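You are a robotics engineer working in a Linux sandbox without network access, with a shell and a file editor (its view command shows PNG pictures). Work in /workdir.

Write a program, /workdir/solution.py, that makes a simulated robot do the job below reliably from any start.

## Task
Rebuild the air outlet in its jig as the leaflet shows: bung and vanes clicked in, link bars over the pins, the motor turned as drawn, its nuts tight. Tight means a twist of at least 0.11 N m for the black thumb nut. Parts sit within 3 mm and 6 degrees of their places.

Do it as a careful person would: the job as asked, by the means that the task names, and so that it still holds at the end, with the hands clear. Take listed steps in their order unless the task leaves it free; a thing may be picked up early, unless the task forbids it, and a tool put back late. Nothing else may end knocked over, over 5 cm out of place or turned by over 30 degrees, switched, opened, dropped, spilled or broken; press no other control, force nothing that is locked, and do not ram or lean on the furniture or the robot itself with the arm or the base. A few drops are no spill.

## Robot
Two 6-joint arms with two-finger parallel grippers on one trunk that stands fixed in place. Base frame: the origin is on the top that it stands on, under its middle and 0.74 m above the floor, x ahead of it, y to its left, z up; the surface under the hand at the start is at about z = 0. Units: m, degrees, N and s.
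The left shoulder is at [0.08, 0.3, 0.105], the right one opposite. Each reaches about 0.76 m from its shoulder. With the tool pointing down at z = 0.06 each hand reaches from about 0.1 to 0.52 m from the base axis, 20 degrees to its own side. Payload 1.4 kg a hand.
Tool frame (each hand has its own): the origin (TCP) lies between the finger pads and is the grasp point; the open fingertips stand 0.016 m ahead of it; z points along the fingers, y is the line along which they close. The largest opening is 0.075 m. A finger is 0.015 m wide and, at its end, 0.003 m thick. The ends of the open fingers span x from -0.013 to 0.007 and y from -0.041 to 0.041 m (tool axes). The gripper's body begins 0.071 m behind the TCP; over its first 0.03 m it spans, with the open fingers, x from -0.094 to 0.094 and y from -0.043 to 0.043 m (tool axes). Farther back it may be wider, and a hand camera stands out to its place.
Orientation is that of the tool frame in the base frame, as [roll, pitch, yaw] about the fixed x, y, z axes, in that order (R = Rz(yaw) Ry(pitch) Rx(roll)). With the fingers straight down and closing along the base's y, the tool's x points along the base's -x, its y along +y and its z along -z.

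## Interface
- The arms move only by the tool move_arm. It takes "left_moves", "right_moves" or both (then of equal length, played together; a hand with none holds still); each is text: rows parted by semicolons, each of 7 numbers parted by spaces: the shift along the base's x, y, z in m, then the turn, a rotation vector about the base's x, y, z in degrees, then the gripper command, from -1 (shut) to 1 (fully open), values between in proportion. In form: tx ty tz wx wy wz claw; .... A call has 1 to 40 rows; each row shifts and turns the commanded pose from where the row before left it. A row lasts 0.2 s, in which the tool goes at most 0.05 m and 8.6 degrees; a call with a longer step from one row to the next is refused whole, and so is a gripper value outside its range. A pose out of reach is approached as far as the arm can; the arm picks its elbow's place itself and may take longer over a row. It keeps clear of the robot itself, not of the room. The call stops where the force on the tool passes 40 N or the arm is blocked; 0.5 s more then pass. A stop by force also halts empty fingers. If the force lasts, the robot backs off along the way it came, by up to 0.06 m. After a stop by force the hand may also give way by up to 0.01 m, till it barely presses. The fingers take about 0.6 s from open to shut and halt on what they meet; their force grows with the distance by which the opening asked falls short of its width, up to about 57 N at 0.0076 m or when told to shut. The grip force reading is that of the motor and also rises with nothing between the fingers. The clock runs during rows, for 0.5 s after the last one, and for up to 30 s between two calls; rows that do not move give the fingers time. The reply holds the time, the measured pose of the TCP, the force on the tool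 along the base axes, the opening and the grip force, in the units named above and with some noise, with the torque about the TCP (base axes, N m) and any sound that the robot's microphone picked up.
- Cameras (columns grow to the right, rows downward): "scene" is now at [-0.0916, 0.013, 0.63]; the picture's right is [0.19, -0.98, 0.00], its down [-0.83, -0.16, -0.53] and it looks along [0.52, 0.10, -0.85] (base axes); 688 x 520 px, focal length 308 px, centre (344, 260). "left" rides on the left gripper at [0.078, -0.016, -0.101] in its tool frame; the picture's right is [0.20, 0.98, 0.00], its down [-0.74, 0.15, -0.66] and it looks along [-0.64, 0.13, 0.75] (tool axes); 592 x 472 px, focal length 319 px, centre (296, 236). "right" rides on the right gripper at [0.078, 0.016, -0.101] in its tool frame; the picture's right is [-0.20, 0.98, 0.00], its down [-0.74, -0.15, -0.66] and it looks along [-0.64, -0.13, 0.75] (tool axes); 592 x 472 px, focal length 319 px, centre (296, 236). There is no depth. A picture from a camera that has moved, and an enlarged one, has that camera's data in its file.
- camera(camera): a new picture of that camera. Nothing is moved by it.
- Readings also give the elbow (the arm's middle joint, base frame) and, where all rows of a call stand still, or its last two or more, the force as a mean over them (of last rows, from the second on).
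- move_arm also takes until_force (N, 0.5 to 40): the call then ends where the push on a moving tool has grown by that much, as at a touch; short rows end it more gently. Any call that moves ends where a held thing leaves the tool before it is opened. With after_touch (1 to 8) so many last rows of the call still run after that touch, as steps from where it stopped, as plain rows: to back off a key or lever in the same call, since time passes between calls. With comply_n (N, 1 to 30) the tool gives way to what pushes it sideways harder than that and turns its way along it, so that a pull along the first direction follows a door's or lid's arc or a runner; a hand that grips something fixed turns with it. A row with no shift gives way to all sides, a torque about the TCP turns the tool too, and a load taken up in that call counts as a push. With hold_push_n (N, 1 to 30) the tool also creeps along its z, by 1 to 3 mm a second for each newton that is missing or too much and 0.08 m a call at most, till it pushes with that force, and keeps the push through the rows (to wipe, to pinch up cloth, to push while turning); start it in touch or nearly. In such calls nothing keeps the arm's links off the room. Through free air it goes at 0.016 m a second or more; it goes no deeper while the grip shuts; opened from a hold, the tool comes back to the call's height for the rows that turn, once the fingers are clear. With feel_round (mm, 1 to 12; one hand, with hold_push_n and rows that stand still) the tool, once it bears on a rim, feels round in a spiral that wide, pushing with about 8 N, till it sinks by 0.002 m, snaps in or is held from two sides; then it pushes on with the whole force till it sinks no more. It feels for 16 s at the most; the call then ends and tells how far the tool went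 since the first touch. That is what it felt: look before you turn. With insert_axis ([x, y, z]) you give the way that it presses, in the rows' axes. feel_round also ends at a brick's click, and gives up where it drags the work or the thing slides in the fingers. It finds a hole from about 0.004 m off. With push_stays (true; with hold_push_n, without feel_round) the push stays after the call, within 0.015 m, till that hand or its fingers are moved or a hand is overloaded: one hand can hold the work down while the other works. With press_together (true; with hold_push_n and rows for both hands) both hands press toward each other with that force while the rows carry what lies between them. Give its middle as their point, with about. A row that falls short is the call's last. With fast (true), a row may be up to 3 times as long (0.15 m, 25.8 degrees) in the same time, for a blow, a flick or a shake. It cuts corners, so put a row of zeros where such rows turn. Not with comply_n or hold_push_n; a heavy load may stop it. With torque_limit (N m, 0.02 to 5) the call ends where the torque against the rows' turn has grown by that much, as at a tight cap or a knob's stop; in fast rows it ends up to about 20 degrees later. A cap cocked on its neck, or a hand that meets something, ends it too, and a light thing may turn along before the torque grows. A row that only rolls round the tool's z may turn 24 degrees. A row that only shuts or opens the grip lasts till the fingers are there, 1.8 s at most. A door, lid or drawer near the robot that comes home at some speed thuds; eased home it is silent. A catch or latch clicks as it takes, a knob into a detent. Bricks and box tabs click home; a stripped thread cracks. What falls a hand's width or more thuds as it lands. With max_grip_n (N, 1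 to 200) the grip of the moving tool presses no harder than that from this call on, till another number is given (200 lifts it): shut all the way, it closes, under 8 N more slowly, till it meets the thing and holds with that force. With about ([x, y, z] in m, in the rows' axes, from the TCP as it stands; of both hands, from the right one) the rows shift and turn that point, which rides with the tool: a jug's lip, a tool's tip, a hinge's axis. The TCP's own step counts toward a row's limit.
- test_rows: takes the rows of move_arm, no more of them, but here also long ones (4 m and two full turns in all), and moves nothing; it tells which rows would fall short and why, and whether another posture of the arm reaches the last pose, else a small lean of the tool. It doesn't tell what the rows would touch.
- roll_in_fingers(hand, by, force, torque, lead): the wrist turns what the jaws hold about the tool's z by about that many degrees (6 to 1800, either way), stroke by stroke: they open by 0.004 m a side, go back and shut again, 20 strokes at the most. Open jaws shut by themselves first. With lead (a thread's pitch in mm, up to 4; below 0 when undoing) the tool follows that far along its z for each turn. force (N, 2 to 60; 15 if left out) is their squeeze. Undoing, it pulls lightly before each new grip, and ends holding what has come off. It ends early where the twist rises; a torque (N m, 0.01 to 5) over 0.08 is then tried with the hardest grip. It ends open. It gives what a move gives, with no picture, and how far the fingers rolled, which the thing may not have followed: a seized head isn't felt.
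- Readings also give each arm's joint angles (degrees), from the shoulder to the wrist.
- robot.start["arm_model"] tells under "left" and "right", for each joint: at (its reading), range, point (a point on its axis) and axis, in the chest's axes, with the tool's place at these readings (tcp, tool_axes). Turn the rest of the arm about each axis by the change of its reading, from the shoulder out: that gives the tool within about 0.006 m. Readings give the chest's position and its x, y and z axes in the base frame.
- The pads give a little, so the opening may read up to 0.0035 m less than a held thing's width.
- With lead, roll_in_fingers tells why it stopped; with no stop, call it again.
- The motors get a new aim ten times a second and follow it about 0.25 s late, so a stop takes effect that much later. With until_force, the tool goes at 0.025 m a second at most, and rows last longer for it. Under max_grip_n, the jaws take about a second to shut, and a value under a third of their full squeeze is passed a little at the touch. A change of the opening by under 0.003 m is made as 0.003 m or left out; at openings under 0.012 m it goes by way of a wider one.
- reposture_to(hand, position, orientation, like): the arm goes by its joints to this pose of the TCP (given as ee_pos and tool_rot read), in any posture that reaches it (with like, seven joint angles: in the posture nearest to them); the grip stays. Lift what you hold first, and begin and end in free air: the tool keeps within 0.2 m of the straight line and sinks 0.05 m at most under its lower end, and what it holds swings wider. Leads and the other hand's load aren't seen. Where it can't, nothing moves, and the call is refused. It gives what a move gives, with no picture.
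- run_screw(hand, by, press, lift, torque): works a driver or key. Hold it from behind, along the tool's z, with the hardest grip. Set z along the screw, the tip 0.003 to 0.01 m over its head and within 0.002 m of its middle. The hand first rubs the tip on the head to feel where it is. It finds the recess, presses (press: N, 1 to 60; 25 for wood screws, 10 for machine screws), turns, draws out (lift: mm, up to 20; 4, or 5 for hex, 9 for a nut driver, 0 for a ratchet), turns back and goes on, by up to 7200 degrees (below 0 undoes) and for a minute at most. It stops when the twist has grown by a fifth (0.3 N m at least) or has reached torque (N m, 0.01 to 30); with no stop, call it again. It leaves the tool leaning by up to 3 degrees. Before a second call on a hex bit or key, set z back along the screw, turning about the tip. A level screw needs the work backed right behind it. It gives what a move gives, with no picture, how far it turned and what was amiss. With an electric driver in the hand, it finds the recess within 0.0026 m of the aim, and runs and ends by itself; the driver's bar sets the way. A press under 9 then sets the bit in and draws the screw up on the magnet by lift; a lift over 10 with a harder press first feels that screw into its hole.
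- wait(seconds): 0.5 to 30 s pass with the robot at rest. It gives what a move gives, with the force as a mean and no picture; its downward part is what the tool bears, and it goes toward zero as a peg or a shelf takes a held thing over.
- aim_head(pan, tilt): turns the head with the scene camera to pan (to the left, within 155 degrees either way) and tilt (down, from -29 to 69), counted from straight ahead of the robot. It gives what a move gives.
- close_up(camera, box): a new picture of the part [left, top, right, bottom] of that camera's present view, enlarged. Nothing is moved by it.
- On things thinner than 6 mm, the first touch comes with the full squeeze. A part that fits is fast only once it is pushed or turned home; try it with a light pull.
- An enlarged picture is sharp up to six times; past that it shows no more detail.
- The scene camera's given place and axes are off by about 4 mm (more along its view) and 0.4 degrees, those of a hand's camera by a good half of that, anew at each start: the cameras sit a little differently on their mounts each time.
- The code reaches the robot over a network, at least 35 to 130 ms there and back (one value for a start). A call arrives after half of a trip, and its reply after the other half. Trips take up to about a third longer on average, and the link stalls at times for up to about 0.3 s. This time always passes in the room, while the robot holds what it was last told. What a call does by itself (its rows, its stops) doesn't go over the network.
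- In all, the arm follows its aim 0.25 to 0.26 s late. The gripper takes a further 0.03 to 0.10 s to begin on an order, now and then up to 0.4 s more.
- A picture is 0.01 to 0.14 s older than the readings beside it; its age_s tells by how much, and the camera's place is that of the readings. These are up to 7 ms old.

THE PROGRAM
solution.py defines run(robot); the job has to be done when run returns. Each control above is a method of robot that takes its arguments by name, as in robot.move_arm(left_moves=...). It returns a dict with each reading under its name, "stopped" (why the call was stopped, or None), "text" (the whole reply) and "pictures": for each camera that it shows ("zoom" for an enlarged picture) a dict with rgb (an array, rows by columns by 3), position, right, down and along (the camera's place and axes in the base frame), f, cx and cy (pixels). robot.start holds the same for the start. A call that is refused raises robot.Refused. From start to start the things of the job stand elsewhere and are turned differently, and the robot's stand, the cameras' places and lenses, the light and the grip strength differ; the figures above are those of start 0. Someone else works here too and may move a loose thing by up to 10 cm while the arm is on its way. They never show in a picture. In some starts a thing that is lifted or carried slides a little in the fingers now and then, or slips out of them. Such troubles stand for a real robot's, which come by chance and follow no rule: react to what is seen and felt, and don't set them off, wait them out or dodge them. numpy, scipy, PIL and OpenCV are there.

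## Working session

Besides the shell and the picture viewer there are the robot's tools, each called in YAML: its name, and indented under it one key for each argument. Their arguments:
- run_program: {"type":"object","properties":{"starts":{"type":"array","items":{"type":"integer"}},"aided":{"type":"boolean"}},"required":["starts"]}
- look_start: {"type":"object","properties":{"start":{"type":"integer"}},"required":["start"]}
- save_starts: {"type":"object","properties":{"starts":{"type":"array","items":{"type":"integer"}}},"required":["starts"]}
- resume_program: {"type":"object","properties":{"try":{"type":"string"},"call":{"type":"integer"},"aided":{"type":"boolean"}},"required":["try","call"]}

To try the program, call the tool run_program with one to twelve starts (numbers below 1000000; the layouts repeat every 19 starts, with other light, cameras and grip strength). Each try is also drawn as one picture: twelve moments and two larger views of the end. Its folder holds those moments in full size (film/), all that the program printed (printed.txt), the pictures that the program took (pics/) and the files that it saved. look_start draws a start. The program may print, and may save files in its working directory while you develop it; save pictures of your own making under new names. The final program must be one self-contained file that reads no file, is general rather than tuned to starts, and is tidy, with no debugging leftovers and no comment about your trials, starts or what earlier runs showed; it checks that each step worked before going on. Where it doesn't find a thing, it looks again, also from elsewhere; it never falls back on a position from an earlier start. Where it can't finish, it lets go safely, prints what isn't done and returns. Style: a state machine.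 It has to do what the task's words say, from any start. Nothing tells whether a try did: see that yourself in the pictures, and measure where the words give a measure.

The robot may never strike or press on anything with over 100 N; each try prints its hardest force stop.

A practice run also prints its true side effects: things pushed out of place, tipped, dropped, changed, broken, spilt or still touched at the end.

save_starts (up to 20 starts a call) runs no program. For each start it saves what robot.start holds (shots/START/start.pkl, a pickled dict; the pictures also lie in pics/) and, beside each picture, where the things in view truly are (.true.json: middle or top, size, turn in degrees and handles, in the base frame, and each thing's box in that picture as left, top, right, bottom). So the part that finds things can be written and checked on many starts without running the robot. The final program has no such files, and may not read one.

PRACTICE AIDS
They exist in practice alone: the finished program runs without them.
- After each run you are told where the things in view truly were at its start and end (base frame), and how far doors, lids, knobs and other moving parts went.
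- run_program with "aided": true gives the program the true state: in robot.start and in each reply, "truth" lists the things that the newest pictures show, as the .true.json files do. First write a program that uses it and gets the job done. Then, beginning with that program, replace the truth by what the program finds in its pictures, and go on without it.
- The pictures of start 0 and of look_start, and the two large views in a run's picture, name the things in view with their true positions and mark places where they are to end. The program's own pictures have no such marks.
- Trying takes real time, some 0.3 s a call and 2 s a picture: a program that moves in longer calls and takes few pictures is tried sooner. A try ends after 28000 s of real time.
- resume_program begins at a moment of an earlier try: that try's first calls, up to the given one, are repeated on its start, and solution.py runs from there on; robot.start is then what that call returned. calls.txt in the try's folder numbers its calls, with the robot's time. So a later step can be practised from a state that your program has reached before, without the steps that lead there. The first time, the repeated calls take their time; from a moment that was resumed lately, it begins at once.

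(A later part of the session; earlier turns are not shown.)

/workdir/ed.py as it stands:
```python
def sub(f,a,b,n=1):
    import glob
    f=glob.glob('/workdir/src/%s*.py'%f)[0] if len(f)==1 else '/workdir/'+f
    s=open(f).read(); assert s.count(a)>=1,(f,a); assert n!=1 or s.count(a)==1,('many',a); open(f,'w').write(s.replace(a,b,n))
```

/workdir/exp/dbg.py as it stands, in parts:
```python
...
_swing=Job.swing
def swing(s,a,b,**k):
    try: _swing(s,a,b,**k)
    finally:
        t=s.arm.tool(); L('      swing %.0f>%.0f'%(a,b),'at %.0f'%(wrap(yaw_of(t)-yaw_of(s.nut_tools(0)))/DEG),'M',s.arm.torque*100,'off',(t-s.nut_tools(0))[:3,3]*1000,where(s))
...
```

```bash
cd /workdir && cat src/j_job.py
```

```text
# -------------------------------------------------------------------------- the job

class Hold:
    """A part between the pads.  They centre and square it; in their plane it may shift and turn."""

    def __init__(self, arm, grasp, thing):
        self.arm, self.grasp, self.thing = arm, grasp, thing
        self.pads = inv(grasp.pose) @ grasp.pads
        free = self.freedoms()
        away = as_six(inv(arm.tool() @ self.pads) @ thing.pose @ grasp.pads)
        self.pose = self.pads @ offset(free @ np.linalg.lstsq(free, away, rcond=None)[0]) @ inv(grasp.pads)

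    def freedoms(self):
        """The motions that the pads allow, in their axes: up, level, a tilt, and a spin of what is round."""
        up = unit(self.arm.tool()[2, :3] * (1, 0, 1))
        spin = self.grasp.pads[2, :3] * (not self.grasp.flat and not self.thing.kind.round)
        return block_diag(np.c_[up, np.cross(EY, up)], np.c_[EY, spin])

    def doubt(self, up, level, tilt):
        """Covariance in the part's axes of such motions (mm, degrees)."""
        free = self.freedoms() * (up * MM, level * MM, tilt * DEG, max(tilt, 2) * DEG)
        change = adjoint(inv(self.pose) @ self.pads)
        return change @ (free @ free.T + spread(0.1, 0.4, 0.1, 0.7, 0.1, 0.7)) @ change.T

    def placed(self):
        return self.arm.tool() @ self.pose

    def firm(self):
        return self.arm.gap > 0.45 * self.grasp.width

    def balls(self):
        points = apply(self.pose, self.thing.kind.dots)
        return np.c_[points, np.full(len(points), 2 * MM)]


class Step:
    """One line of the leaflet, and how far it has got."""

    def __init__(self, name, kind, seat):
        self.name, self.kind, self.seat = name, kind, seat
        self.thing, self.done = None, False
        self.setbacks = self.effort = 0
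        self.twists, self.drags = [], [0.05]


class State(Enum):
    SURVEY = auto()
    CHOOSE = auto()
    FIND = auto()
    PLAN = auto()
    PICK = auto()
    SET_DOWN = auto()
    INSERT = auto()
    FEEL = auto()
    PRESS = auto()
    RELEASE = auto()
    CHECK = auto()
    REACH_NUT = auto()
    WIND = auto()
    CHECK_NUT = auto()
    RECOVER = auto()
    FINISH = auto()
    DONE = auto()


class Job:
    """The state machine.  Each state is the method of its name, which returns the next state."""

    PARK = np.array([0, -25, 95, 70, 90, 0]) * DEG
    MOST_SETBACKS, MOST_STATES = 8, 110
    SPIRAL = 2.2 * MM * np.array([(0, 0), (0, 1), (1, 1), (1, 0), (1, -1), (0, -1), (-1, -1), (-1, 0), (-1, 1), (0, 0),
                                  (1, 0), (2, 0.5), (2, -0.5), (1, 0), (-1, 0), (-2, -0.5), (-2, 0.5), (-1, 0), (0, 0)])
    NUT_GRASP, NUT_OPENING = hand((0, 0, 29 * MM)), 42 * MM
    NUT_SQUEEZE, TIGHT = 45, 0.19

    def __init__(self, robot):
        self.robot = robot
        self.arms = [Arm(robot, side) for side in ("left", "right")]
        self.eyes = {arm: Eye(robot, arm.side, arm) for arm in self.arms}
        self.scene = Eye(robot, "scene")
        self.world = World()
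        self.scout = Scout(self.world, self.arms)
        self.steps = [Step(*step) for step in LEAFLET_STEPS]
        self.step, self.arm = self.steps[0], self.arms[0]
        self.move = self.hold = None
        self.views = {arm: [] for arm in self.arms}

    def run(self):
        state = State.SURVEY
        while state is not State.DONE:
            self.step.effort += 1
            if self.step.effort > self.MOST_STATES or self.step.setbacks >= self.MOST_SETBACKS:
                state = State.FINISH
            try:
                state = getattr(self, state.name.lower())()
            except (Setback, self.robot.Refused) as trouble:
                print("%s, %s: %s" % (self.step.name, state.name.lower(), trouble))
                self.step.setbacks += 1
                self.arm.mishaps.append(self.arm.true_angles())
                state = State.RECOVER

    # -- getting about

    @property
    def eye(self):
        return self.eyes[self.arm]

    @property
    def seat(self):
        return self.world.frame @ self.step.seat

    def space(self, arm, without=(), parked=True, caution=1.0):
        other, = (a for a in self.arms if a is not arm)
        return Space(self.world, arm, other, self.PARK if parked else other.true_angles(), without, caution)

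    def travel(self, posture):
        """Takes the working arm, with what it holds, to a posture.  If it is hemmed in, it goes back as it came."""
        arm, hold = self.arm, self.hold
        space = self.space(arm, [hold.thing] if hold else [], parked=False)
        while (way := space.route(posture, arm.gap, hold.balls() if hold else Space.NO_LOAD)) is None:
            if not arm.trail:
                raise Setback("the %s arm finds no clear way" % arm.side)
            arm.travel([arm.true_angles(), arm.trail.pop()])
        arm.travel(way)
        arm.trail = list(way[1:][-2:])
        if hold and not hold.firm():
            raise Setback("the part has slipped out")

    def back_off(self):
        """Draws the empty hand back along its fingers or, failing that, upward."""
        tool = self.arm.tool()
        for goal in (tool @ shift(z=-0.03), shift(z=0.03) @ tool):
            with suppress(Setback, self.robot.Refused):
                self.arm.steer(goal, 8 * MM, free=False)
                return

    def use(self, arm):
        """Makes an arm the working one; the other gets out of its way."""
        if arm is not self.arm and np.abs(self.arm.true_angles() - self.PARK).max() > 6 * DEG:
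            self.travel(self.PARK)
        self.arm = arm

    def best_view(self, arm, points, weights):
        """The new viewpoint from which an arm sees the most of some points, and how much that is."""
        eye, q = self.eyes[arm], self.space(arm).viewpoints()
        cameras = arm.chain.tool(q) @ eye.mount
        seen = (points - cameras[:, None, :3, 3]) @ cameras[:, :3, :3]
        pixels = eye.whole.project(seen)
        shown = eye.whole.shows(pixels, 10) & (eye.whole.sample(pixels, eye.whole.covered)[..., 0] == 0)
        worth = (shown * sharpness(seen, eye.whole.f)) @ weights
        for before in self.views[arm]:
            worth *= 1 - np.exp(-np.sum((q - before) ** 2, 1) / (45 * DEG) ** 2)
        return worth.max(), q[worth.argmax()]

    def look_from(self, arm, posture):
        self.use(arm)
        self.views[arm].append(posture)
        self.travel(posture)
        return self.scout.survey(self.eye)

    def search(self, found, most):
        """Looks at ever new parts of the table till something is found."""
        world = self.world
        for _ in range(most):
            if found():
                break
            cells = world.inside(world.CELLS, 0.03)
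            worth, posture, arm = max(((*self.best_view(arm, world.CELLS[cells], world.interest[cells]), arm)
                                       for arm in self.arms), key=lambda view: view[0] * (1 + (view[2] is self.arm)))
            self.look_from(arm, posture)
        return found()

    # -- the states

    def survey(self):
        """Finds the frame, learns both arms' errors from it, and finds the other things."""
        world = self.world
        self.scout.survey(self.scene)
        for arm in self.arms:
            self.arm = arm
            self.travel(self.PARK)
            self.eye.find_mount()
        self.scout.survey(self.scene)
        if not self.search(lambda: world.frame is not None, 8):
            raise Setback("the frame is not found")
        marks = apply(world.frame, spots((0,), np.linspace(-225, 225, 16), DECK)[0])
        for arm in self.arms:
            framed = (self.look_from(arm, self.best_view(arm, marks, np.ones(len(marks)))[1]) for _ in range(7))
            if not all(any(framed) for _ in range(4)):
                raise Setback("the %s camera does not find the frame" % arm.side)
        self.search(lambda: not world.lost(), 10)
        return State.CHOOSE

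    def choose(self):
        """Takes up the first step that isn't done, with the leftmost part of its kind."""
        steps = [step for step in self.steps if not step.done]
        if not steps:
            return State.FINISH
        step = self.step = steps[0]
        if not step.thing:
            for arm in self.arms:
                arm.mishaps.clear()
            taken = [other.thing for other in self.steps]
            step.thing = max((thing for thing in self.world.things if thing.kind is step.kind and thing not in taken),
                             key=lambda thing: -1 if thing.pose is None else thing.pose[1, 3])
        return State.PLAN

    def find(self):
        """Looks for the part where it may be, then everywhere."""
        world, thing = self.world, self.step.thing
        self.views = {arm: [] for arm in self.arms}
        self.scout.survey(self.eye)
        if not self.search(lambda: thing.pose is not None, 6):
            world.interest[:], thing.strayed = 1, True
            self.scout.survey(self.scene)
            if not self.search(lambda: thing.pose is not None, 12):
                raise Setback("it is not found")
        return State.PLAN

    def plan(self):
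        thing, hold = self.step.thing, self.hold
        if thing.pose is None:
            return State.FIND
        if thing.fitted:
            return State.REACH_NUT if self.step.twists else State.CHECK
        for caution in (1, 0.4, -0.2):
            spaces = [self.space(arm, [thing], caution=caution) for arm in self.arms]
            self.move = plan_move(self.world, spaces, thing, self.seat, hold)
            if self.move:
                break
        else:
            if not hold:
                self.world.forget(thing.board or thing, thing.middle)
            raise Setback("no hand can bring it to its place")
        if hold:
            return State.INSERT if self.move.final else State.SET_DOWN
        thing.pose = thing.pose @ self.move.taken
        return State.PICK

    def pick(self):
        thing, grasp, arm = self.step.thing, self.move.grasp, self.move.arm
        planned = thing.pose
        self.use(arm)
        self.travel(arm.postures(standoff(planned @ grasp.pose)))
        arm.grip(grasp.opening)
        if not self.scout.check(self.eye, thing, 0.03, 7, 7, 4, 3, 3, 7, flip=True):
            return self.miss()
        if not close_to(thing.pose, planned, 8 * MM, 8 * DEG):
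            return State.PLAN
        arm.steer(thing.pose @ grasp.pose @ shift(z=-0.016), 0.01)
        if not self.scout.check(self.eye, thing, 0.018, 1.5, 1.5, 1.5, 1, 1, 2):
            arm.steer(standoff(thing.pose @ grasp.pose), 0.01)
            return self.miss()
        arm.approach(thing.pose @ grasp.pose, 0.012 * arm.tool()[:3, 2], 1.8 * MM, 2 * DEG)
        if not close_to(arm.tool(), thing.pose @ grasp.pose, 3.5 * MM, 4 * DEG):
            raise Setback("the hand does not get round it")
        arm.grip(0)
        if arm.gap < 0.45 * grasp.width:
            thing.board = None
            self.world.forget(thing, thing.middle)
            raise Setback("the fingers shut on nothing")
        if not -3.5 * MM < arm.gap - grasp.width < 1.5 * MM:
            raise Setback("the fingers shut to %.1f mm" % (arm.gap / MM))
        self.hold, thing.board, arm.clicked = Hold(arm, grasp, thing), None, False
        if self.move.final and thing.kind.sits(thing.pose, self.seat, 4.5 * MM, 6 * DEG):
            return State.PRESS
        arm.steer(shift(z=0.02) @ arm.tool(), free=False)
        return State.INSERT if self.move.final else State.SET_DOWN

    def miss(self):
        """The part is not where it was: it has to be looked for."""
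        thing = self.step.thing
        print("%s: it is not where it was" % self.step.name)
        self.step.setbacks += 0.5
        thing.fitted = False
        self.world.forget(thing.board or thing, thing.middle)
        return State.FIND

    def look_at_load(self, *doubts):
        """Takes a picture of the held part and what is under it, and notes how it lies in the hand.

        The doubts are tried in turn; one that is wider counts only if it gives a better fit.
        """
        hold, eye = self.hold, self.eye
        kind = hold.thing.kind
        picture = eye.look(kind.around(hold.placed(), max(0.015, 0.05 - kind.size / 2)))
        whole = picture.cover
        picture.cover += kind.model.shape.mute().at(inv(eye.mount) @ hold.pose)
        framed = self.scout.take_bearings(eye, picture, [hold.thing])
        picture.cover = whole
        fits = [locate(kind.model, picture, inv(eye.mount) @ hold.pose, hold.doubt(*doubt)) for doubt in doubts]
        fit = fits[np.argmax([fit.support + 0.5 * fit.colour - 0.045 * k for k, fit in enumerate(fits)])]
        if fit.support > 0.5:
            hold.pose = eye.mount @ fit.pose
        return framed

    def set_down(self):
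        arm, hold, put = self.arm, self.hold, self.move.put
        self.travel(arm.postures(shift(z=0.025) @ put @ inv(hold.pose)))
        self.look_at_load((1, 1, 1.5), (5, 1.5, 4), (8, 6, 12))
        arm.steer(put @ inv(hold.pose), 4 * MM, free=False)
        arm.press(put @ inv(hold.pose), -3 * EZ)
        return State.RELEASE

    def height(self):
        """How far the held part is over its seat."""
        return self.hold.placed()[2, 3] - self.move.put[2, 3]

    def insert(self):
        """Brings the part over its seat, lines it up by sight, and lowers it."""
        arm, hold, put, entry = self.arm, self.hold, self.move.put, self.step.kind.entry
        self.travel(arm.postures(shift(z=entry + 0.014) @ put @ inv(hold.pose)))
        self.look_at_load((1, 1, 1.5), (5, 1.5, 4), (8, 6, 12))
        over = shift(z=entry + 0.004) @ put
        arm.steer(over @ inv(hold.pose))
        if not self.look_at_load((0.7, 0.7, 1), (5, 1.5, 4)) and not self.scout.take_bearings(
                self.eye, self.eye.look(), [hold.thing]):
            raise Setback("the frame is not seen")
        arm.approach(over @ inv(hold.pose), -0.009 * EZ, np.array([1, 0.9, 4]) * MM, 1.2 * DEG, 2)
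        arm.steer(shift(z=0.002) @ put @ inv(hold.pose), 3 * MM, free=False)
        arm.press(arm.tool(), -4 * EZ, put[:3, 3])
        return State.FEEL if self.height() > 0.5 * entry else State.PRESS

    def feel(self):
        """Slides the part about on the rim that it stands on, till it sinks."""
        arm, hold, put = self.arm, self.hold, self.move.put
        rim = self.height()
        for point in self.SPIRAL[:10 if self.step.kind is NUTS else None]:
            goal = shift(*point, self.height()) @ put
            force = 2 * unit((goal - hold.placed())[:3, 3]) - 5 * EZ
            arm.steer(goal @ inv(hold.pose), 1.2 * MM, free=False, rest=1,
                      give=arm.give(arm.true_angles(), force, goal[:3, 3]))
            rim = max(rim, self.height())
            if self.height() < rim - 3.5 * MM:
                break
        return State.PRESS

    def press(self):
        """Pushes the part home, harder and harder; if it stays high, it is lifted for a new try."""
        arm, hold, kind = self.arm, self.hold, self.step.kind
        home = arm.tool()
        for force in range(5, kind.push + 1, 4):
            if arm.clicked or (not kind.clicks and self.height() < 0.5 * MM):
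                break
            home[2, 3] = arm.tool()[2, 3] - np.clip(self.height(), None, 3 * MM)
            try:
                arm.press(home, -force * EZ, self.move.put[:3, 3])
            except Stopped:
                break
        for _ in range(1 if self.height() < 2.5 * MM else 2):
            home[2, 3] = arm.tool()[2, 3] - min(self.height(), 0)
            arm.press(home, np.zeros(3))
        if not hold.firm():
            raise Setback("the part has slipped out")
        touch = self.height()
        if touch > 2.5 * MM and not (kind.clicks and arm.clicked):
            arm.steer(shift(z=kind.entry + 0.005) @ arm.tool(), free=False)
            hold.pose = inv(arm.tool()) @ shift(z=min(kind.entry - touch, 0)) @ hold.placed()
            raise Setback("it stands %.0f mm over its seat" % (touch / MM))
        if kind.clicks and not arm.clicked:
            print("%s: no click was heard" % self.step.name)
        hold.thing.fitted = True
        return State.RELEASE

    def release(self):
        hold, self.hold = self.hold, None
        hold.thing.pose = self.move.put
        self.arm.grip(hold.grasp.opening)
        self.back_off()
        return State.PLAN

    def check(self):
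        """Looks whether the part sits where it should."""
        step, thing, seat = self.step, self.step.thing, self.move.put
        clicked = step.kind.clicks and self.arm.clicked
        for margin in (0.025, 0.07):
            seen = self.scout.check(self.eye, thing, margin, 1, 1, 2, 1.5, 1.5, 1.5)
            if seen and step.kind.sits(thing.pose, seat, np.array([3, 3, 5.5 if step.kind is NUTS else 3]) * MM, 6 * DEG):
                break
        else:
            thing.fitted = clicked
            if not clicked and not seen:
                return self.miss()
            if not clicked:
                raise Setback("it does not sit in its place")
            print("%s: it clicked in, but the picture does not bear that out" % step.name)
        if step.kind is NUTS:
            return State.REACH_NUT
        thing.pose, thing.fast, step.done = seat, step.kind.clicks, True
        return State.CHOOSE

    def nut_tools(self, angles, rise=0.0):
        """Tool poses round the nut, turned so far from the arm's line to it."""
        x, y, z = self.seat[:3, 3]
        bearing = np.arctan2(y - self.arm.chain.points[0, 1], x - self.arm.chain.points[0, 0])
        return flat_pose(x, y, z + rise, bearing + np.asarray(angles) * DEG) @ self.NUT_GRASP

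    def swing(self, start, end, sink=0.0, **options):
        angles = np.linspace(start, end, int(abs(end - start) / 7.5) + 2)[1:]
        self.arm.follow(self.arm.postures(self.nut_tools(angles, -sink)), **options)

    def reach_nut(self):
        """Brings the nearer hand down round the nut, wound up for a stroke."""
        self.use(min(self.arms, key=lambda arm: np.linalg.norm(arm.chain.points[0] - self.seat[:3, 3])))
        arm = self.arm
        self.travel(arm.postures(self.nut_tools(90, 0.03)))
        arm.grip(self.NUT_OPENING)
        self.scout.take_bearings(self.eye, self.eye.look())
        arm.approach(self.nut_tools(90, 0.016), -0.012 * EZ, 3.5 * MM, 3 * DEG)
        arm.steer(self.nut_tools(90), free=False)
        return State.WIND

    def resisted(self):
        """In how many of the last two strokes the twist, less the wrist's own drag, was well over what is asked."""
        return np.sum(np.array(self.step.twists[-2:]) > np.median(self.step.drags) + self.TIGHT)

    def wind(self):
        """Gives the nut a stroke: half a turn, or a short one once it resists.

        The squeeze is such that the pads slip before the thread can suffer.
        """
        arm, step = self.arm, self.step
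        arm.grip(0, max_grip_n=self.NUT_SQUEEZE if len(step.twists) < 18 else 200)
        if arm.gap < 8 * MM:
            step.twists, step.thing.fitted = [], False
        if abs(arm.gap - 17 * MM) > 2.5 * MM:
            raise Setback("the fingers shut to %.1f mm" % (arm.gap / MM))
        end = 50 if self.resisted() else -90
        self.swing(90, end, 1.5 * MM, free=False, rest=1)
        step.twists.append(arm.torque[2])
        arm.grip(self.NUT_OPENING, max_grip_n=200)
        if self.resisted() == 2:
            return State.CHECK_NUT
        self.swing(end, 90)
        step.drags.append(-arm.torque[2])
        return State.WIND

    def check_nut(self):
        """Looks whether the nut resists because it is down, not because it jams on the way."""
        nut = self.step.thing
        self.back_off()
        nut.pose = down = shift(z=-THREAD * MM) @ self.seat
        self.scout.take_bearings(self.eye, self.eye.look())
        if self.scout.check(self.eye, nut, 0.05, 0.5, 0.5, 2, 0.7, 0.7, 0.1) and nut.pose[2, 3] > down[2, 3] + 2.7 * MM:
            self.step.twists.append(0)
            raise Setback("it stands %.1f mm high" % ((nut.pose - down)[2, 3] / MM))
        nut.pose, self.step.done = down, True
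        return State.CHOOSE

    def recover(self):
        """Gets the hand free after a setback, and goes on from what is known."""
        arm, hold = self.arm, self.hold
        if hold:
            there = np.linalg.norm((hold.placed() - self.move.put)[:2, 3]) < 0.012
            if hold.firm():
                return State.PRESS if there and self.move.final and self.height() < 3 * MM else State.PLAN
            self.hold, hold.thing.pose, hold.thing.strayed = None, self.move.put, True
            if not there:
                self.world.forget(hold.thing, hold.placed()[:3, 3])
        with suppress(Setback, self.robot.Refused):
            if arm.claw == -1:
                arm.grip(arm.gap + 0.02, max_grip_n=200)
        if arm.tool()[2, 3] < 0.085:
            self.back_off()
        return State.CHOOSE if self.world.frame is not None else State.SURVEY

    def let_go(self):
        """Lowers what the hand holds till it rests on something, and opens the hand."""
        arm, hold, self.hold = self.arm, self.hold, None
        if hold:
            low = apply(hold.placed(), hold.thing.kind.corners)[:, 2].min()
            with suppress(Setback, self.robot.Refused):
                arm.steer(shift(z=-low) @ arm.tool(), free=False, until_force=6)
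            hold.thing.pose = hold.placed()
        self.recover()

    def finish(self):
        """Lets go, takes the hands away and tells what isn't done."""
        self.let_go()
        for arm in [self.arm] + self.arms:
            try:
                self.use(arm)
                self.travel(self.PARK)
            except (Setback, self.robot.Refused) as trouble:
                print("the %s arm is not parked: %s" % (arm.side, trouble))
        left = [step.name for step in self.steps if not step.done]
        print("Not done: " + ", ".join(left) if left else "The outlet is rebuilt.")
        return State.DONE


def run(robot):
    Job(robot).run()
```

```bash
cd /workdir && cat src/f_kinds.py src/h_plan.py; cat tmp/why.py
```

```text
# ----------------------------------------------------- kinds of things, ways to hold them

def hand(point, yaw=0.0, tilt=0.0):
    """A tool pose that points down, but for a tilt ahead about the line along which it closes."""
    return pose(point, rot(EZ * yaw) @ rot(-EY * tilt) @ np.diag([-1.0, 1.0, -1.0]))


class Grasp:
    """The pads meet at a point of the part, some depth ahead of the TCP (mm, degrees)."""

    def __init__(self, point, depth, yaw, tilt, width, cost, roll=0, flat=True):
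        self.width, self.cost, self.flat = width * MM, cost, flat
        self.pads = pose(np.multiply(point, MM)) @ turn(EX, roll * DEG) @ hand((0, 0, 0), yaw * DEG, tilt * DEG)
        self.pose = self.pads @ shift(z=-depth * MM)
        self.opening = np.clip(self.width + 18 * MM, 34 * MM, OPEN)

    def spares(self, shape):
        """Whether the shut fingers keep off a shape of the part."""
        balls = finger_balls(self.width)
        return shape.distance(apply(self.pose, balls[:, :3]), balls[:, 3]).min() > 1 * MM


class Kind:
    """What is known beforehand of a kind of thing.

    downs: the ways in which it can lie, the usual one first.  turns: how many turns about
    its z look alike.  entry: how far over its seat it first meets the work.  push: the most
    that it is pushed home with (N).  plain: the share of its outline that a good view shows.
    """

    def __init__(self, name, model, count, downs=(-EZ,), turns=1, grasps=(), entry=0.0, push=0, clicks=False,
                 plain=0.76):
        self.name, self.model, self.count, self.push, self.clicks, self.plain = name, model, count, push, clicks, plain
        self.grasps, self.entry, self.round = list(grasps), entry * MM, turns > 2
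        self.symmetries = flat_pose(0, 0, 0, np.arange(turns) * 2 * np.pi / turns)
        corners = model.shape.triangles.reshape(-1, 3)
        self.corners = corners[ConvexHull(corners).vertices]
        self.dots = np.r_[dots(model.shape, 50)[0], self.corners[::len(self.corners) // 16 + 1]]
        self.middle, self.size = (corners.min(0) + corners.max(0)) / 2, np.ptp(corners, axis=0).max()
        self.rests = []
        for down in unit(downs):
            axis = EY if abs(down[2]) > 0.99 else unit(np.cross(down, -EZ))
            rest = turn(axis, np.arccos(-down[2]))
            self.rests.append(shift(*-apply(rest, self.middle)[:2], -apply(rest, self.corners)[:, 2].min()) @ rest)

    def squared(self, placed):
        """The pose of a round thing spun till its y is level."""
        return placed @ turn(EZ, np.arctan2(placed[2, 1], placed[2, 0])) if self.round else placed

    def sits(self, placed, seat, distance, angle):
        """Whether a pose is near a seat, in any of the turns that look alike."""
        if self.round:
            placed = placed @ turn(EZ, -yaw_of(inv(seat) @ placed))
        return any(close_to(placed @ alike, seat, distance, angle) for alike in self.symmetries)

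    def laid(self, placed):
        """The pose turned into one of the ways to lie, if it is nearly in one."""
        for rest in self.rests:
            up = self.squared(placed)[:3, :3] @ rest[2, :3]
            if up[2] > np.cos(6 * DEG):
                middle = apply(placed, self.middle)
                return pose(middle, rot(np.cross(up, EZ))) @ pose(-middle) @ placed
        return placed

    def doubt(self, placed, *values):
        """Covariance in own axes of errors of the middle along and about the base's axes (mm, degrees)."""
        change = adjoint(pose(self.middle))
        return change @ spread(*values, of=placed) @ change.T

    def around(self, placed, margin):
        """Points that enclose the thing with a margin."""
        ways = np.r_[np.eye(3), -np.eye(3)]
        return (apply(placed, self.corners)[:, None] + margin * ways).reshape(-1, 3)


def loaded_rack(holders):
    vanes = [("black|grey", 2, dots(join(BLADE.at(t) for t in holders), 60))] if holders else []
    return Model(RACK.shape + join(VANE_BODY.at(t) for t in holders), *RACK.patches, *vanes)


TILTS = list(range(-180, 180, 15))
FRAMES = Kind("frame", FRAME, 1)
LEAFLETS = Kind("leaflet", LEAFLET, 1)
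RACKS = Kind("vane board", loaded_rack(HOLDERS), 2)
RAIL_BOARDS = Kind("link board", RAILS, 1, turns=2)
TRAYS = Kind("motor board", TRAY, 1)
BUNGS = Kind("bung", BUNG, 1, (-EZ, (-4, 0, 1), (-2, 0, -1), EZ), 24,
             [Grasp((0, 0, 21), 11, 0, t, 16, abs(t - 7.5) / 30, flat=False) for t in TILTS], 10.6, 33, True)
VANES = Kind("vane", VANE, 8, ((0, 14, 1), (0, -14, 1)), 1,
             [Grasp((-4, 0, 39), 7, yaw, t, 3.2, abs(t - 12) / 25 + yaw / 180)
              for yaw in (0, 180) for t in range(-20, 51, 5)], 10.4, 29, True)
BARS = Kind("link bar", BAR, 2, (-EZ,), 2,
            [Grasp((0, y, 5.5 + abs(t) / 25), 12, -90, t, 12, abs(t - 5) / 30 + abs(y - 3) / 25)
             for y in (3, -35, 41) for t in range(-25, 46, 10)], 14, 13, plain=0.92)
MOTORS = Kind("motor", MOTOR, 1, (-EZ, EZ), 1,
              filter(lambda grasp: grasp.spares(PLUG),
                     [Grasp((0, 0, 19.5), 11, yaw, t, 35, abs(t) / 30, flat=False)
                      for yaw in range(0, 360, 12) for t in range(-24, 41, 8)]), 14.2, 9, plain=0.6)
NUTS = Kind("nut", NUT, 2, (-EX, EZ, -EZ), 24,
            [Grasp((0, 0, 18.5), 11, 0, t, 18, 0, flat=False) for t in TILTS + [-48, -51, -54, -67, 132, 129, 126, 113]]
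            + [Grasp((0, 0, 11.5), 11, 0, 0, 23, 2, roll) for roll in (90, -90)], 9.3, 5)
BOARD_KINDS = (RACKS, RAIL_BOARDS, TRAYS)
KINDS = (FRAMES, LEAFLETS, *BOARD_KINDS, BARS, MOTORS, BUNGS, NUTS, VANES)

# The leaflet's steps, in their order: what goes where in the frame's axes.
# A nut is put on where its thread begins, and wound down from there.
THREAD = 3.5
LEAFLET_STEPS = (
    [("drain bung", BUNGS, shift(*np.r_[DRAIN, DECK - 10.6] * MM))]
    + [("vane %d" % (k + 1), VANES, shift(0, y * MM, DECK * MM)) for k, y in enumerate(SLOTS)]
    + [("link bar %d" % (k + 1), BARS, shift(PIN * MM, np.mean(SLOTS[4 * k:4 * k + 4]) * MM, (DECK + 40) * MM))
       for k in (0, 1)]
    + [("motor", MOTORS, shift(*np.r_[WELL, DECK - 11] * MM))]
    + [("nut %d" % (k + 1), NUTS, shift(x * MM, WELL[1] * MM, (DECK + EAR - 11 + THREAD) * MM))
       for k, x in enumerate(STUDS)])

# ------------------------------------------------------------------------- planning

def spacing(middles, radii, others, other_radii):
    """The narrowest gap between two sets of balls."""
    squares = (np.sum(middles ** 2, -1)[..., None] + np.sum(others ** 2, -1)[..., None, :]
               - 2 * middles @ others.swapaxes(-1, -2))
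    return (np.sqrt(np.abs(squares)) - radii[:, None] - other_radii).min((-1, -2))


class Space:
    """The room that one arm has among the things, the walls and the rest of the robot."""

    MARGIN, FLOOR = 0.018, 0.06
    NO_LOAD = np.zeros((0, 4))
    SIGHT = unit((-78, 0, 101))
    # Among an arm's balls: those of its foot and upper arm, those of its hand, those that the robot
    # itself guards, and how much slimmer it takes the links, the gripper, the camera and the fingers.
    TRUNK, HAND, GUARDED = slice(7), slice(15, None), np.r_[7:28, 28:88:5]
    SLIMMER = np.repeat([12, 0, 25, 0], [15, 9, 4, 60]) * MM

    def __init__(self, world, arm, other, posture, without=(), caution=1.0):
        self.arm, self.chain, self.caution = arm, arm.chain, caution
        far, right, left = world.walls()
        middles, radii = other.chain.balls(posture, other.gap)
        balls = np.r_[np.c_[middles, radii][radii > 0.012], [(*other.chain.tool(posture)[:3, 3], 0.05)],
                      MAST_BALLS + (0, 0, 0, 0.008)]
        self.solids = join([world.shapes(without), solid((far + 0.02, -2, 0), (2, 2, 2)),
                            solid((-2, -2, 0), (2, right, 2)), solid((-2, left, 0), (2, 2, 2))]
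                           + [BASE_PLATE.at(a.chain.foot) for a in (arm, other)]
                           + [solid(ball[:3] - ball[3], ball[:3] + ball[3], ball[3]) for ball in balls])

    def clearance(self, q, gap, load=NO_LOAD, floor=0.0):
        """How far postures keep from everything; the farther from the fingertips, the more is allowed for."""
        middles, radii = self.chain.balls(q, gap, load)
        own = spacing(middles[..., self.HAND, :], radii[self.HAND], middles[..., self.TRUNK, :], radii[self.TRUNK])
        middles, radii = middles[..., 3:, :], radii[3:]
        radii = radii + self.caution * np.minimum(0.35 * radii, 6 * MM) - 0.5 * MM
        return np.min([self.solids.distance(middles, radii).min(-1), (middles[..., 2] - radii).min(-1) - floor,
                       own, self.leeway(q)], 0)

    def leeway(self, q):
        """How far postures keep from where the robot, going by its readings, would turn the arm aside."""
        middles, radii = self.arm.motors.balls(q - self.arm.calibration.error(q, 0), OPEN / 2)
        outer = middles[..., self.GUARDED, :], (radii - self.SLIMMER)[self.GUARDED]
        guard = spacing(*outer, GUARD_BALLS[:, :3], GUARD_BALLS[:, 3])
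        own = spacing(outer[0][..., 4:, :], outer[1][4:], middles[..., self.TRUNK, :], radii[self.TRUNK] + 0.016)
        return np.minimum(guard, own) - 0.003 - 0.011 * self.caution

    def rate(self, tools, openings, widths, rise):
        """The cost of working at tool poses, to be left backward when empty and upward when loaded.

        Postures like those in which the arm has just had a mishap cost more.
        """
        stages = np.array([tools, tools @ shift(z=-0.03), shift(z=rise) @ tools, standoff(tools)])
        q, room = self.chain.solve(stages)
        room = room.min(0)
        ok = room > 3 * DEG
        cost = np.full(ok.shape, np.inf)
        openings, widths = (np.broadcast_to(x, ok.shape)[ok] for x in (openings, widths))
        clear = np.full(ok.sum(), 0.03)
        for stage, gap in ((0, openings), (0, widths), (1, openings), (2, widths)):
            left = clear > 0
            clear[left] = np.minimum(clear[left], self.clearance(q[stage][ok][left], gap[left]))
        reach = np.linalg.norm(tools[ok][:, :2, 3] - self.chain.points[0, :2], axis=1)
        slant = np.arccos(-tools[ok][:, 2, :3] @ self.SIGHT)
        excess = np.array([1 - clear / (4 * MM), 1 - room[ok] / (15 * DEG), 7 * (reach - 0.35), slant / (15 * DEG) - 4])
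        cost[ok] = np.where(clear > 0, np.maximum(0, excess).sum(0), np.inf)
        for posture in self.arm.mishaps:
            cost += 2 * np.exp(-np.sum((q[0] - posture) ** 2, -1) / (25 * DEG) ** 2)
        return cost

    def viewpoints(self):
        """Postures, clear of everything, from which to look round."""
        x, y, _ = self.chain.points[0]
        q, room = self.chain.solve(np.array([
            hand((x + reach * np.cos(bearing), y + reach * np.sin(bearing), height), bearing + yaw * DEG, tilt * DEG)
            for bearing in np.arange(-90, 91, 15) * DEG for reach in (0.16, 0.24, 0.32, 0.42)
            for height, tilt in ((0.125, -5), (0.15, 8), (0.21, 24)) for yaw in (-80, -40, 0, 40, 80)]))
        q = q[room > 5 * DEG]
        return q[self.clearance(q, OPEN, floor=self.FLOOR) > self.MARGIN + 0.005]

    def raised(self, q):
        """Postures over a given one, the higher ones tipped up as far as need be."""
        tool, jacobian = self.chain.jacobian(q)
        goals = [[pose(tool[:3, 3] + (0, 0, up), rot(-tip * DEG * jacobian[3:, 1]) @ tool[:3, :3])
                  for tip in (0, 8, 16, 25, 35, 50)] for up in (0.025, 0.05, 0.08, 0.11, 0.15)]
        found, room = self.chain.solve(np.array(goals))
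        return [row[ok][0] for row, ok in zip(found, room > 4 * DEG) if ok.any()]

    def route(self, goal, gap, load):
        """Postures through which the arm gets to a goal, well clear of everything, or None."""
        floor = self.FLOOR
        ends = np.array([self.arm.true_angles(), goal])
        tips = self.chain.tool(ends)[:, :3, 3]
        draws = ends[0] + RANDOM.choice([0, 0.5, 1], (150, 1)) * (ends[1] - ends[0])
        draws += RANDOM.normal((0, -12, 0, -5, 0, 0), (12, 12, 15, 12, 8, 15), draws.shape) * DEG
        draws = np.clip(draws, *(self.chain.range + (0.1, -0.1)).T)
        draws = draws[(draws[:, 2] > 35 * DEG) & (self.clearance(draws, gap, load, floor) > self.MARGIN)]
        nodes = np.array([*ends, *self.raised(ends[0]), *self.raised(ends[1]), *draws[:50]])
        lengths = np.linalg.norm((nodes[:, None] - nodes) * (1, 1.2, 1, 0.6, 0.5, 0.3), axis=2) + 0.05

        def free(a, b, share):
            qs = np.linspace(a, b, int(np.abs(b - a).max() / (2 * DEG)) + 3)
            away = np.linalg.norm(self.chain.tool(qs)[:, None, :3, 3] - tips, axis=2)
            for height, start, slope in ((floor, above, 0.6), (-1, beside, 0.3)):
                need = np.minimum(self.MARGIN, (start - 2 * MM + slope * away).min(1))
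                if np.any(self.clearance(qs, gap, load, height) < np.where(need > 0, share * need, need)):
                    return False
            return True

        above, beside = self.clearance(ends, gap, load, floor), self.clearance(ends, gap, load, -1)
        for share in (1, 0.3):
            graph, known = lengths.copy(), set()
            for _ in range(250):
                before = dijkstra(graph, indices=1, return_predecessors=True)[1]
                if before[0] < 0:
                    break
                way = [0]
                while way[-1] != 1:
                    way.append(before[way[-1]])
                for a, b in zip(way, way[1:]):
                    if (a, b) not in known and not free(nodes[a], nodes[b], share):
                        graph[a, b] = graph[b, a] = 0
                        break
                    known.add((a, b))
                else:
                    return nodes[way]
        return None


def standoff(tools):
    """From where a part is first looked at before it is taken."""
    return shift(z=0.022) @ tools @ shift(z=-0.025)


class Move:
    """One carry: which arm takes a part how, and where it puts it."""

    def __init__(self, arm, grasp, taken, put, final, cost):
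        self.arm, self.grasp, self.taken, self.put, self.final, self.cost = arm, grasp, taken, put, final, cost


def plan_move(world, spaces, thing, seat, hold=None):
    """The first carry of the cheapest way to bring a part to its seat, or None.

    Where no grasp suits both places, the part is set down on the way, once or more.
    A part in the hand goes on as it is held; with no seat it is only set down.
    """
    kind = thing.kind
    ways = [(space, grasp) for space in spaces for grasp in kind.grasps]
    poses, openings, widths, own = (np.array([getattr(g, k) for g in kind.grasps])
                                    for k in ("pose", "opening", "width", "cost"))

    def rate(places, rise):
        """For each place and way: the cost, and the turn of the part that gives it."""
        tools = places[:, None, None] @ kind.symmetries[:, None] @ poses
        costs = [space.rate(tools, openings, widths, rise) + own / 2 for space in spaces]
        if hold:
            space = next(space for space in spaces if space.arm is hold.arm)
            costs.append(space.rate(places[:, None, None] @ kind.symmetries[:, None] @ inv(hold.pose),
                                    hold.grasp.opening, hold.grasp.width, rise))
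        costs = np.concatenate(costs, 2)
        return costs.min(1), costs.argmin(1)

    (start,), (start_turn,) = rate(thing.pose[None], 0.02)
    if hold:
        ways.append((None, hold.grasp))
        start = np.r_[np.full(len(ways) - 1, np.inf), 0]
    places = (thing.pose if seat is None else seat)[None]
    costs, turns = rate(places, kind.entry + 0.012)
    ahead = np.array([np.inf if seat is None else 0])
    if np.isfinite(start).any() and (start + costs[0]).min() + ahead[0] > 3.5:
        spots, spot_costs = relay_places(world, thing)
        for batch in spots:
            more = rate(batch, 0.02)
            places, costs, turns = np.r_[places, batch], np.r_[costs, more[0]], np.r_[turns, more[1]]
        spot_costs = np.r_[0, spot_costs] + 2.5
        ahead = np.r_[ahead, spot_costs[1:] + (50 if hold else np.inf)]
        for _ in range(3):
            holding = (costs + ahead[:, None]).min(0)
            holding[len(spaces) * len(poses):] = np.inf
            ahead[1:] = np.minimum(ahead, spot_costs + (costs + holding).min(1))[1:]
    total = start + costs + ahead[:, None]
    place, way = np.unravel_index(total.argmin(), total.shape)
    if not np.isfinite(total.min()):
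        return None
    space, grasp = ways[way]
    return Move(space.arm if space else hold.arm, grasp, kind.symmetries[start_turn[way]],
                places[place] @ kind.symmetries[turns[place, way]], place == 0, total.min())


def relay_places(world, thing):
    """Poses in which a part may be set down on bare table, spot by spot, and their costs."""
    kind = thing.kind
    points, room = world.free_spots(thing)
    merit = np.minimum(room, 0.1) - 0.15 * np.abs(np.hypot(points[:, 0] - 0.06, abs(points[:, 1]) - 0.3) - 0.28)
    merit -= 0.1 * np.abs(points[:, 1])
    others = world.shapes([thing])
    batches, costs = [], []
    while len(points) and len(batches) < 8:
        best = merit.argmax()
        yaws = np.arange(0, 360, 30) * DEG
        found = [(flat_pose(*points[best], yaw) @ rest, 0.7 * k - 10 * merit[best] + 1)
                 for k, rest in enumerate(kind.rests)
                 for yaw in (yaws[:-(-12 // len(kind.symmetries))] if abs(rest[2, 2]) > 0.99 else yaws)]
        found = [(t, cost) for t, cost in found if others.distance(apply(t, kind.dots)).min() > 0.02]
        if found:
            batches.append(np.array([t for t, _ in found]))
            costs += [cost for _, cost in found]
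        keep = np.linalg.norm(points - points[best], axis=1) > 0.09
        points, merit = points[keep], merit[keep]
    return batches, np.array(costs)
import sys; sys.path[:0]=['.','tmp']
from truth import *
from mock import Mock
n=int(sys.argv[1]); j=Job(Mock(n)); fill(j.world,n); w=j.world
for t in w.known(NUTS,MOTORS,BUNGS): print(t.kind.name,t.middle*1000,t.pose[:3,2])
th=max(w.known(NUTS),key=lambda t:t.pose[1,3]); k=NUTS
for t in w.known(MOTORS,BUNGS,BARS,VANES): t.pose=None
poses=np.array([g.pose for g in k.grasps]); tools=th.pose@k.symmetries[:,None]@poses
for arm in j.arms:
  for c in (1,.4,-.2):
    s=j.space(arm,[th],caution=c); cost=s.rate(tools,.036,.018,.02); q,room=arm.chain.solve(tools); ok=room>3*DEG
    lw=s.leeway(q[ok]); cl=s.clearance(q[ok],.036)
    m,r=arm.chain.balls(q[ok],.036); fl=(m[:,3:,2]-r[3:]).min(1)>0
    print(arm.side,c,np.isfinite(cost).sum(),cost.min(),ok.sum(),fl.sum(),np.sort(lw[fl])[-5:]*1000,np.sort(cl)[-3:]*1000)
```

```bash
cd /workdir && python3 - <<'E'
from ed import sub
sub('exp/dbg.py',"""def swing(s,a,b,**k):
    try: _swing(s,a,b,**k)""","""def swing(s,a,b,*r,**k):
    try: _swing(s,a,b,*r,**k)""")
E
cat dry.py; cat build.py; cat mock.py | head -80; cat src/i_scout.py
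```

```text
"""whole job on the kinematic mock, perception replaced by truth"""
import sys; sys.path.insert(0,'tmp')
import dev; from truth import *
from mock import Mock
import time
def desc(m,T):
    z=T[:3,2]; return '%s(%d,%d l%d)'%(m.arm.side[0],*(T[:2,3]*1000),np.degrees(np.arccos(-z[2])))
class M(Mock):
    def reply(s):
        r=Mock.reply(s); j=getattr(s,'job',None)
        for h in s.c:
            if s.g[h]==-1 and j: r[h+'_finger_gap']=(j.move.grasp.width-.001) if not j.step.thing.fitted or j.hold else .017
            r[h+'_wrist_torque']=[0,0,(.05+.4*(len(j.step.twists)>1))*(1 if s.g[h]==-1 else -1) if j else 0]
        r['heard']='snap' if j and j.hold and j.hold.placed()[2,3]<j.move.put[2,3]+.0002 else None
        return r
    def move_arm(s,**k):
        s.calls+=1; r=Mock.move_arm(s,**k)
        return r
for n in map(int,sys.argv[1:]):
    r=M(n); r.calls=0; j=r.job=Job(r); fill(j.world,n); out=['%d:'%n]
    j.steps=[s for k,s in enumerate(j.steps) if sum(t.kind is s.kind for t in j.steps[:k])<len(j.world.known(s.kind))]
    Scout.take_bearings=lambda *a:True; Scout.survey=lambda s,e:True; Scout.check=lambda s,e,t,*a,**k:(t.fitted and a[1]==1 and setattr(t,'pose',j.move.put)) or True; Job.look_at_load=lambda *a:True; Eye.find_mount=lambda s:True
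    j.search=lambda f,m:True
    pick=j.pick
    def p():
        m=j.move; th=j.step.thing
        if th.kind is VANES: out.append('v%s%d c%.1f'%(m.arm.side[0],np.degrees(np.arccos(-m.grasp.pose[2,2])),m.cost))
        else: out.append('| %s %s>%s c%.1f'%(th.kind.name[:2],desc(m,th.pose@m.grasp.pose),desc(m,m.put@m.grasp.pose)[1:],m.cost))
        return pick()
    j.pick=p; t0=time.time(); j.run(); print(' '.join(out),'t%.0f sim%.0f calls %d'%(time.time()-t0,r.t,r.calls))
"""python3 build.py [exp.py] : src/* (+ experiment) -> solution.py"""
import glob,sys
s=''.join(open(f).read() for f in sorted(glob.glob('/workdir/src/*.py')))
for f in sys.argv[1:]: s+='\n\n'+open(f).read()
open('/workdir/solution.py','w').write(s); compile(s,'solution.py','exec'); print(len(s.splitlines()),'lines')
"""python3 mock.py start : runs solution.py on a kinematic stand-in (start pictures only)"""
import sys,pickle,runpy,numpy as np
from scipy.spatial.transform import Rotation as Ro
import dev as D
class Mock:
    class Refused(Exception): pass
    def __init__(s,n):
        s.start=pickle.load(open('/workdir/shots/%d/start.pkl'%n,'rb')); s.c={h:D.Chain(s.start,h) for h in('left','right')}
        s.q={h:np.radians(s.start[h+'_joint angles'])[D.Chain.USED] for h in s.c}; s.home={h:c.tool(s.q[h]) for h,c in s.c.items()}; s.aim=dict(s.home); s.g={h:1. for h in s.c}; s.t=0
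    def reply(s):
        r=dict(stopped=None,text='',time_s=s.t,pictures={})
        for h,c in s.c.items():
            T=c.tool(s.q[h]); r[h+'_ee_pos']=T[:3,3].round(4); r[h+'_tool_rot']=Ro.from_matrix(T[:3,:3]).as_euler('xyz',degrees=True).round(1)
            r[h+'_joint angles']=list(np.insert(np.degrees(s.q[h]),2,0).round(1)); r[h+'_finger_gap']=(s.g[h]+1)*.0375; r[h+'_ft_force']=[0,0,0]; r[h+'_finger_force']=0; r[h+'_wrist_torque']=[0,0,0]
        return r
    def step(s,h):
        c,ok=s.c[h].solve(s.aim[h])
        if ok<-1e-3: print('MOCK unreachable',h,s.aim[h][:3,3])
        s.q[h]=np.clip(s.q[h],c-D.Arm.BAND*1.1,c+D.Arm.BAND*1.1)
    def move_arm(s,**k):
        for h in s.c:
            rows=k.get(h+'_moves')
            if not rows: continue
            rows=np.array([r.split() for r in rows.split(';')],float); assert len(rows)<=40
            for r in rows:
                assert np.linalg.norm(r[:3])<=.05 and np.linalg.norm(r[3:6])<=8.6,r
                s.aim[h]=D.pose(s.aim[h][:3,3]+r[:3],D.rot(np.radians(r[3:6]))@s.aim[h][:3,:3]); s.g[h]=r[6]; s.step(h); s.t+=.2
        return s.reply()
    def reposture_to(s,hand,position,orientation,like=None):
        s.aim[hand]=D.pose(position,Ro.from_euler('xyz',orientation,degrees=True).as_matrix()); s.step(hand); return s.reply()
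    def camera(s,camera):
        p=dict(s.start['pictures'][camera])
        if camera in s.c:
            T=s.c[camera].tool(s.q[camera])@D.inv(s.home[camera])@D.Picture(p).pose
            p.update(position=T[:3,3],right=T[:3,0],down=T[:3,1],along=T[:3,2])
        return dict(pictures={camera:p})
    def close_up(s,camera,box): return dict(pictures={'zoom':s.camera(camera)['pictures'][camera]})
    def __getattr__(s,n): return lambda **k:s.reply()
if __name__=='__main__':
    import os; os.chdir('/workdir/tmp'); runpy.run_path('/workdir/solution.py')['run'](Mock(int(sys.argv[1])))



# -------------------------------------------------------------------- finding things

class Scout:
    """Finds things in the cameras' pictures and keeps the world up to date."""

    def __init__(self, world, arms):
        self.world, self.arms = world, arms

    def hide_robot(self, picture):
        for middles, radii in [arm.balls() for arm in self.arms] + [(MAST_BALLS[:, :3], MAST_BALLS[:, 3])]:
            picture.hide_balls(middles, radii)
        return picture

    def obstacles(self, picture, thing, placed):
        """What may hide a thing, in the camera's axes."""
        company = [other for other in self.world.things if thing in (other, other.board)]
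        shape = self.world.shapes(company, apply(placed, thing.kind.middle))
        if thing.kind is RAIL_BOARDS:
            shape += join(BAR_BODY.mute().at(placed @ seat) for seat in RAIL_SEATS)
        return shape.at(inv(picture.pose))

    def take_bearings(self, eye, picture, without=()):
        """Corrects an arm's calibration by the frame, if its picture shows that."""
        world = self.world
        if world.frame is None:
            return False
        obstacles = world.shapes([world.things[0], *world.clicked_in(), *without], world.frame[:3, 3], 0.3)
        return eye.find_frame(picture, world.model(world.things[0]), world.frame, obstacles.at(inv(picture.pose)))

    def fit(self, picture, thing, guesses, doubts, expected):
        """The best pose of a thing near one of some guesses, or None.  Less is asked of what was expected there."""
        kind, model, to_camera = thing.kind, self.world.model(thing), inv(picture.pose)
        share, count = (0.1, 20) if expected else (0.4, 50) if kind.size > 0.3 else (0.7, 20)
        best, placed = None, None
        for guess in guesses:
            obstacles = self.obstacles(picture, thing, guess)
            fit = locate(model, picture, to_camera @ guess, kind.doubt(guess, *doubts), obstacles)
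            fit.share = picture.sees(apply(fit.pose, kind.dots), obstacles).mean()
            fit.striking = kind in BOARD_KINDS and fit.share > 0.25 and fit.support + fit.colour > 1.55
            fit.merit -= fit.share < share and not fit.striking
            if best is None or fit.merit > best.merit:
                best, placed = fit, picture.pose @ fit.pose
                if kind.round:
                    placed = placed @ turn(EZ, -as_six(inv(guess) @ placed)[5])
        support = best.support + 0.2 * expected
        plain = best.share >= share and support > kind.plain and support + best.colour > 1.05
        return placed if best.count >= count and (plain or best.striking) else None

    def check(self, eye, thing, margin, *doubts, flip=False):
        """Looks whether a thing is near where it is thought to be, and notes just where."""
        whole = thing.board or thing
        picture = eye.look((whole if flip else thing).kind.around((whole if flip else thing).pose, margin))
        if thing.fitted:
            self.take_bearings(eye, picture)
        guesses = [whole.pose]
        if flip and len(whole.kind.symmetries) == 1:
            guesses.append(pose(whole.middle) @ turn(EZ, np.pi) @ pose(-whole.middle) @ whole.pose)
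        placed = self.fit(picture, whole, guesses, doubts, True)
        if placed is not None:
            self.world.move(whole, placed if thing.fitted or thing.board else thing.kind.laid(placed))
        return placed is not None

    def survey(self, eye):
        """Takes a picture and looks all over it for what is missing.  Tells whether it shows the frame."""
        world, picture = self.world, eye.look()
        framed = eye.arm and self.take_bearings(eye, picture)
        world.note_table(self.hide_robot(picture))
        in_view = picture.covered
        for kind in KINDS:
            for thing in world.lost(kind):
                grounds = (*BOARD_KINDS, FRAMES) if thing.strayed else BOARD_KINDS
                others = [other.shape() for other in world.known() if not (kind.grasps and other.kind in grounds)]
                others += [JIG_RIM.at(other.pose) for other in world.known(FRAMES)]
                picture.covered = in_view.copy()
                picture.mask(join(others).at(inv(picture.pose)), 4 * MM)
                if not self.spot(eye, picture, thing):
                    break
        return framed

    def spot(self, eye, picture, thing):
        """Scans a picture for a thing's colours, and takes a closer look at the likeliest places."""
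        world, kind, origin = self.world, thing.kind, picture.pose[:3, 3]
        rests = kind.rests if thing.strayed else kind.rests[:1]
        found = [(score, guess) for rest in rests for score, guess in scan(world.model(thing), picture, rest, world.inside)
                 if kind is not LEAFLETS or abs(yaw_of(guess)) < 50 * DEG]
        found = [guess for score, guess in sorted(found, key=lambda hit: -hit[0])[:12] if score > 0.45]
        for _ in range(3):
            if not found:
                break
            middle = apply(found[0], kind.middle)
            same = [np.linalg.norm(apply(guess, kind.middle) - middle) < 0.4 * kind.size for guess in found]
            guesses = [world.settle(kind, guess, origin) for guess, near in zip(found, same) if near][:4]
            found = [guess for guess, near in zip(found, same) if not near]
            close = picture if kind.size > 0.3 else self.hide_robot(eye.look(kind.around(guesses[0], 0.03), 5))
            width, swivel = 3 + 40 * kind.size, 3 + 0.3 / kind.size
            for tilt in (1, 12) if kind.grasps else (1,):
                placed = self.fit(close, thing, guesses, (width, width, 4, tilt, tilt, swivel), False)
                if placed is not None and world.admit(thing, world.settle(kind, placed, origin)):
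                    return True
        return False
```

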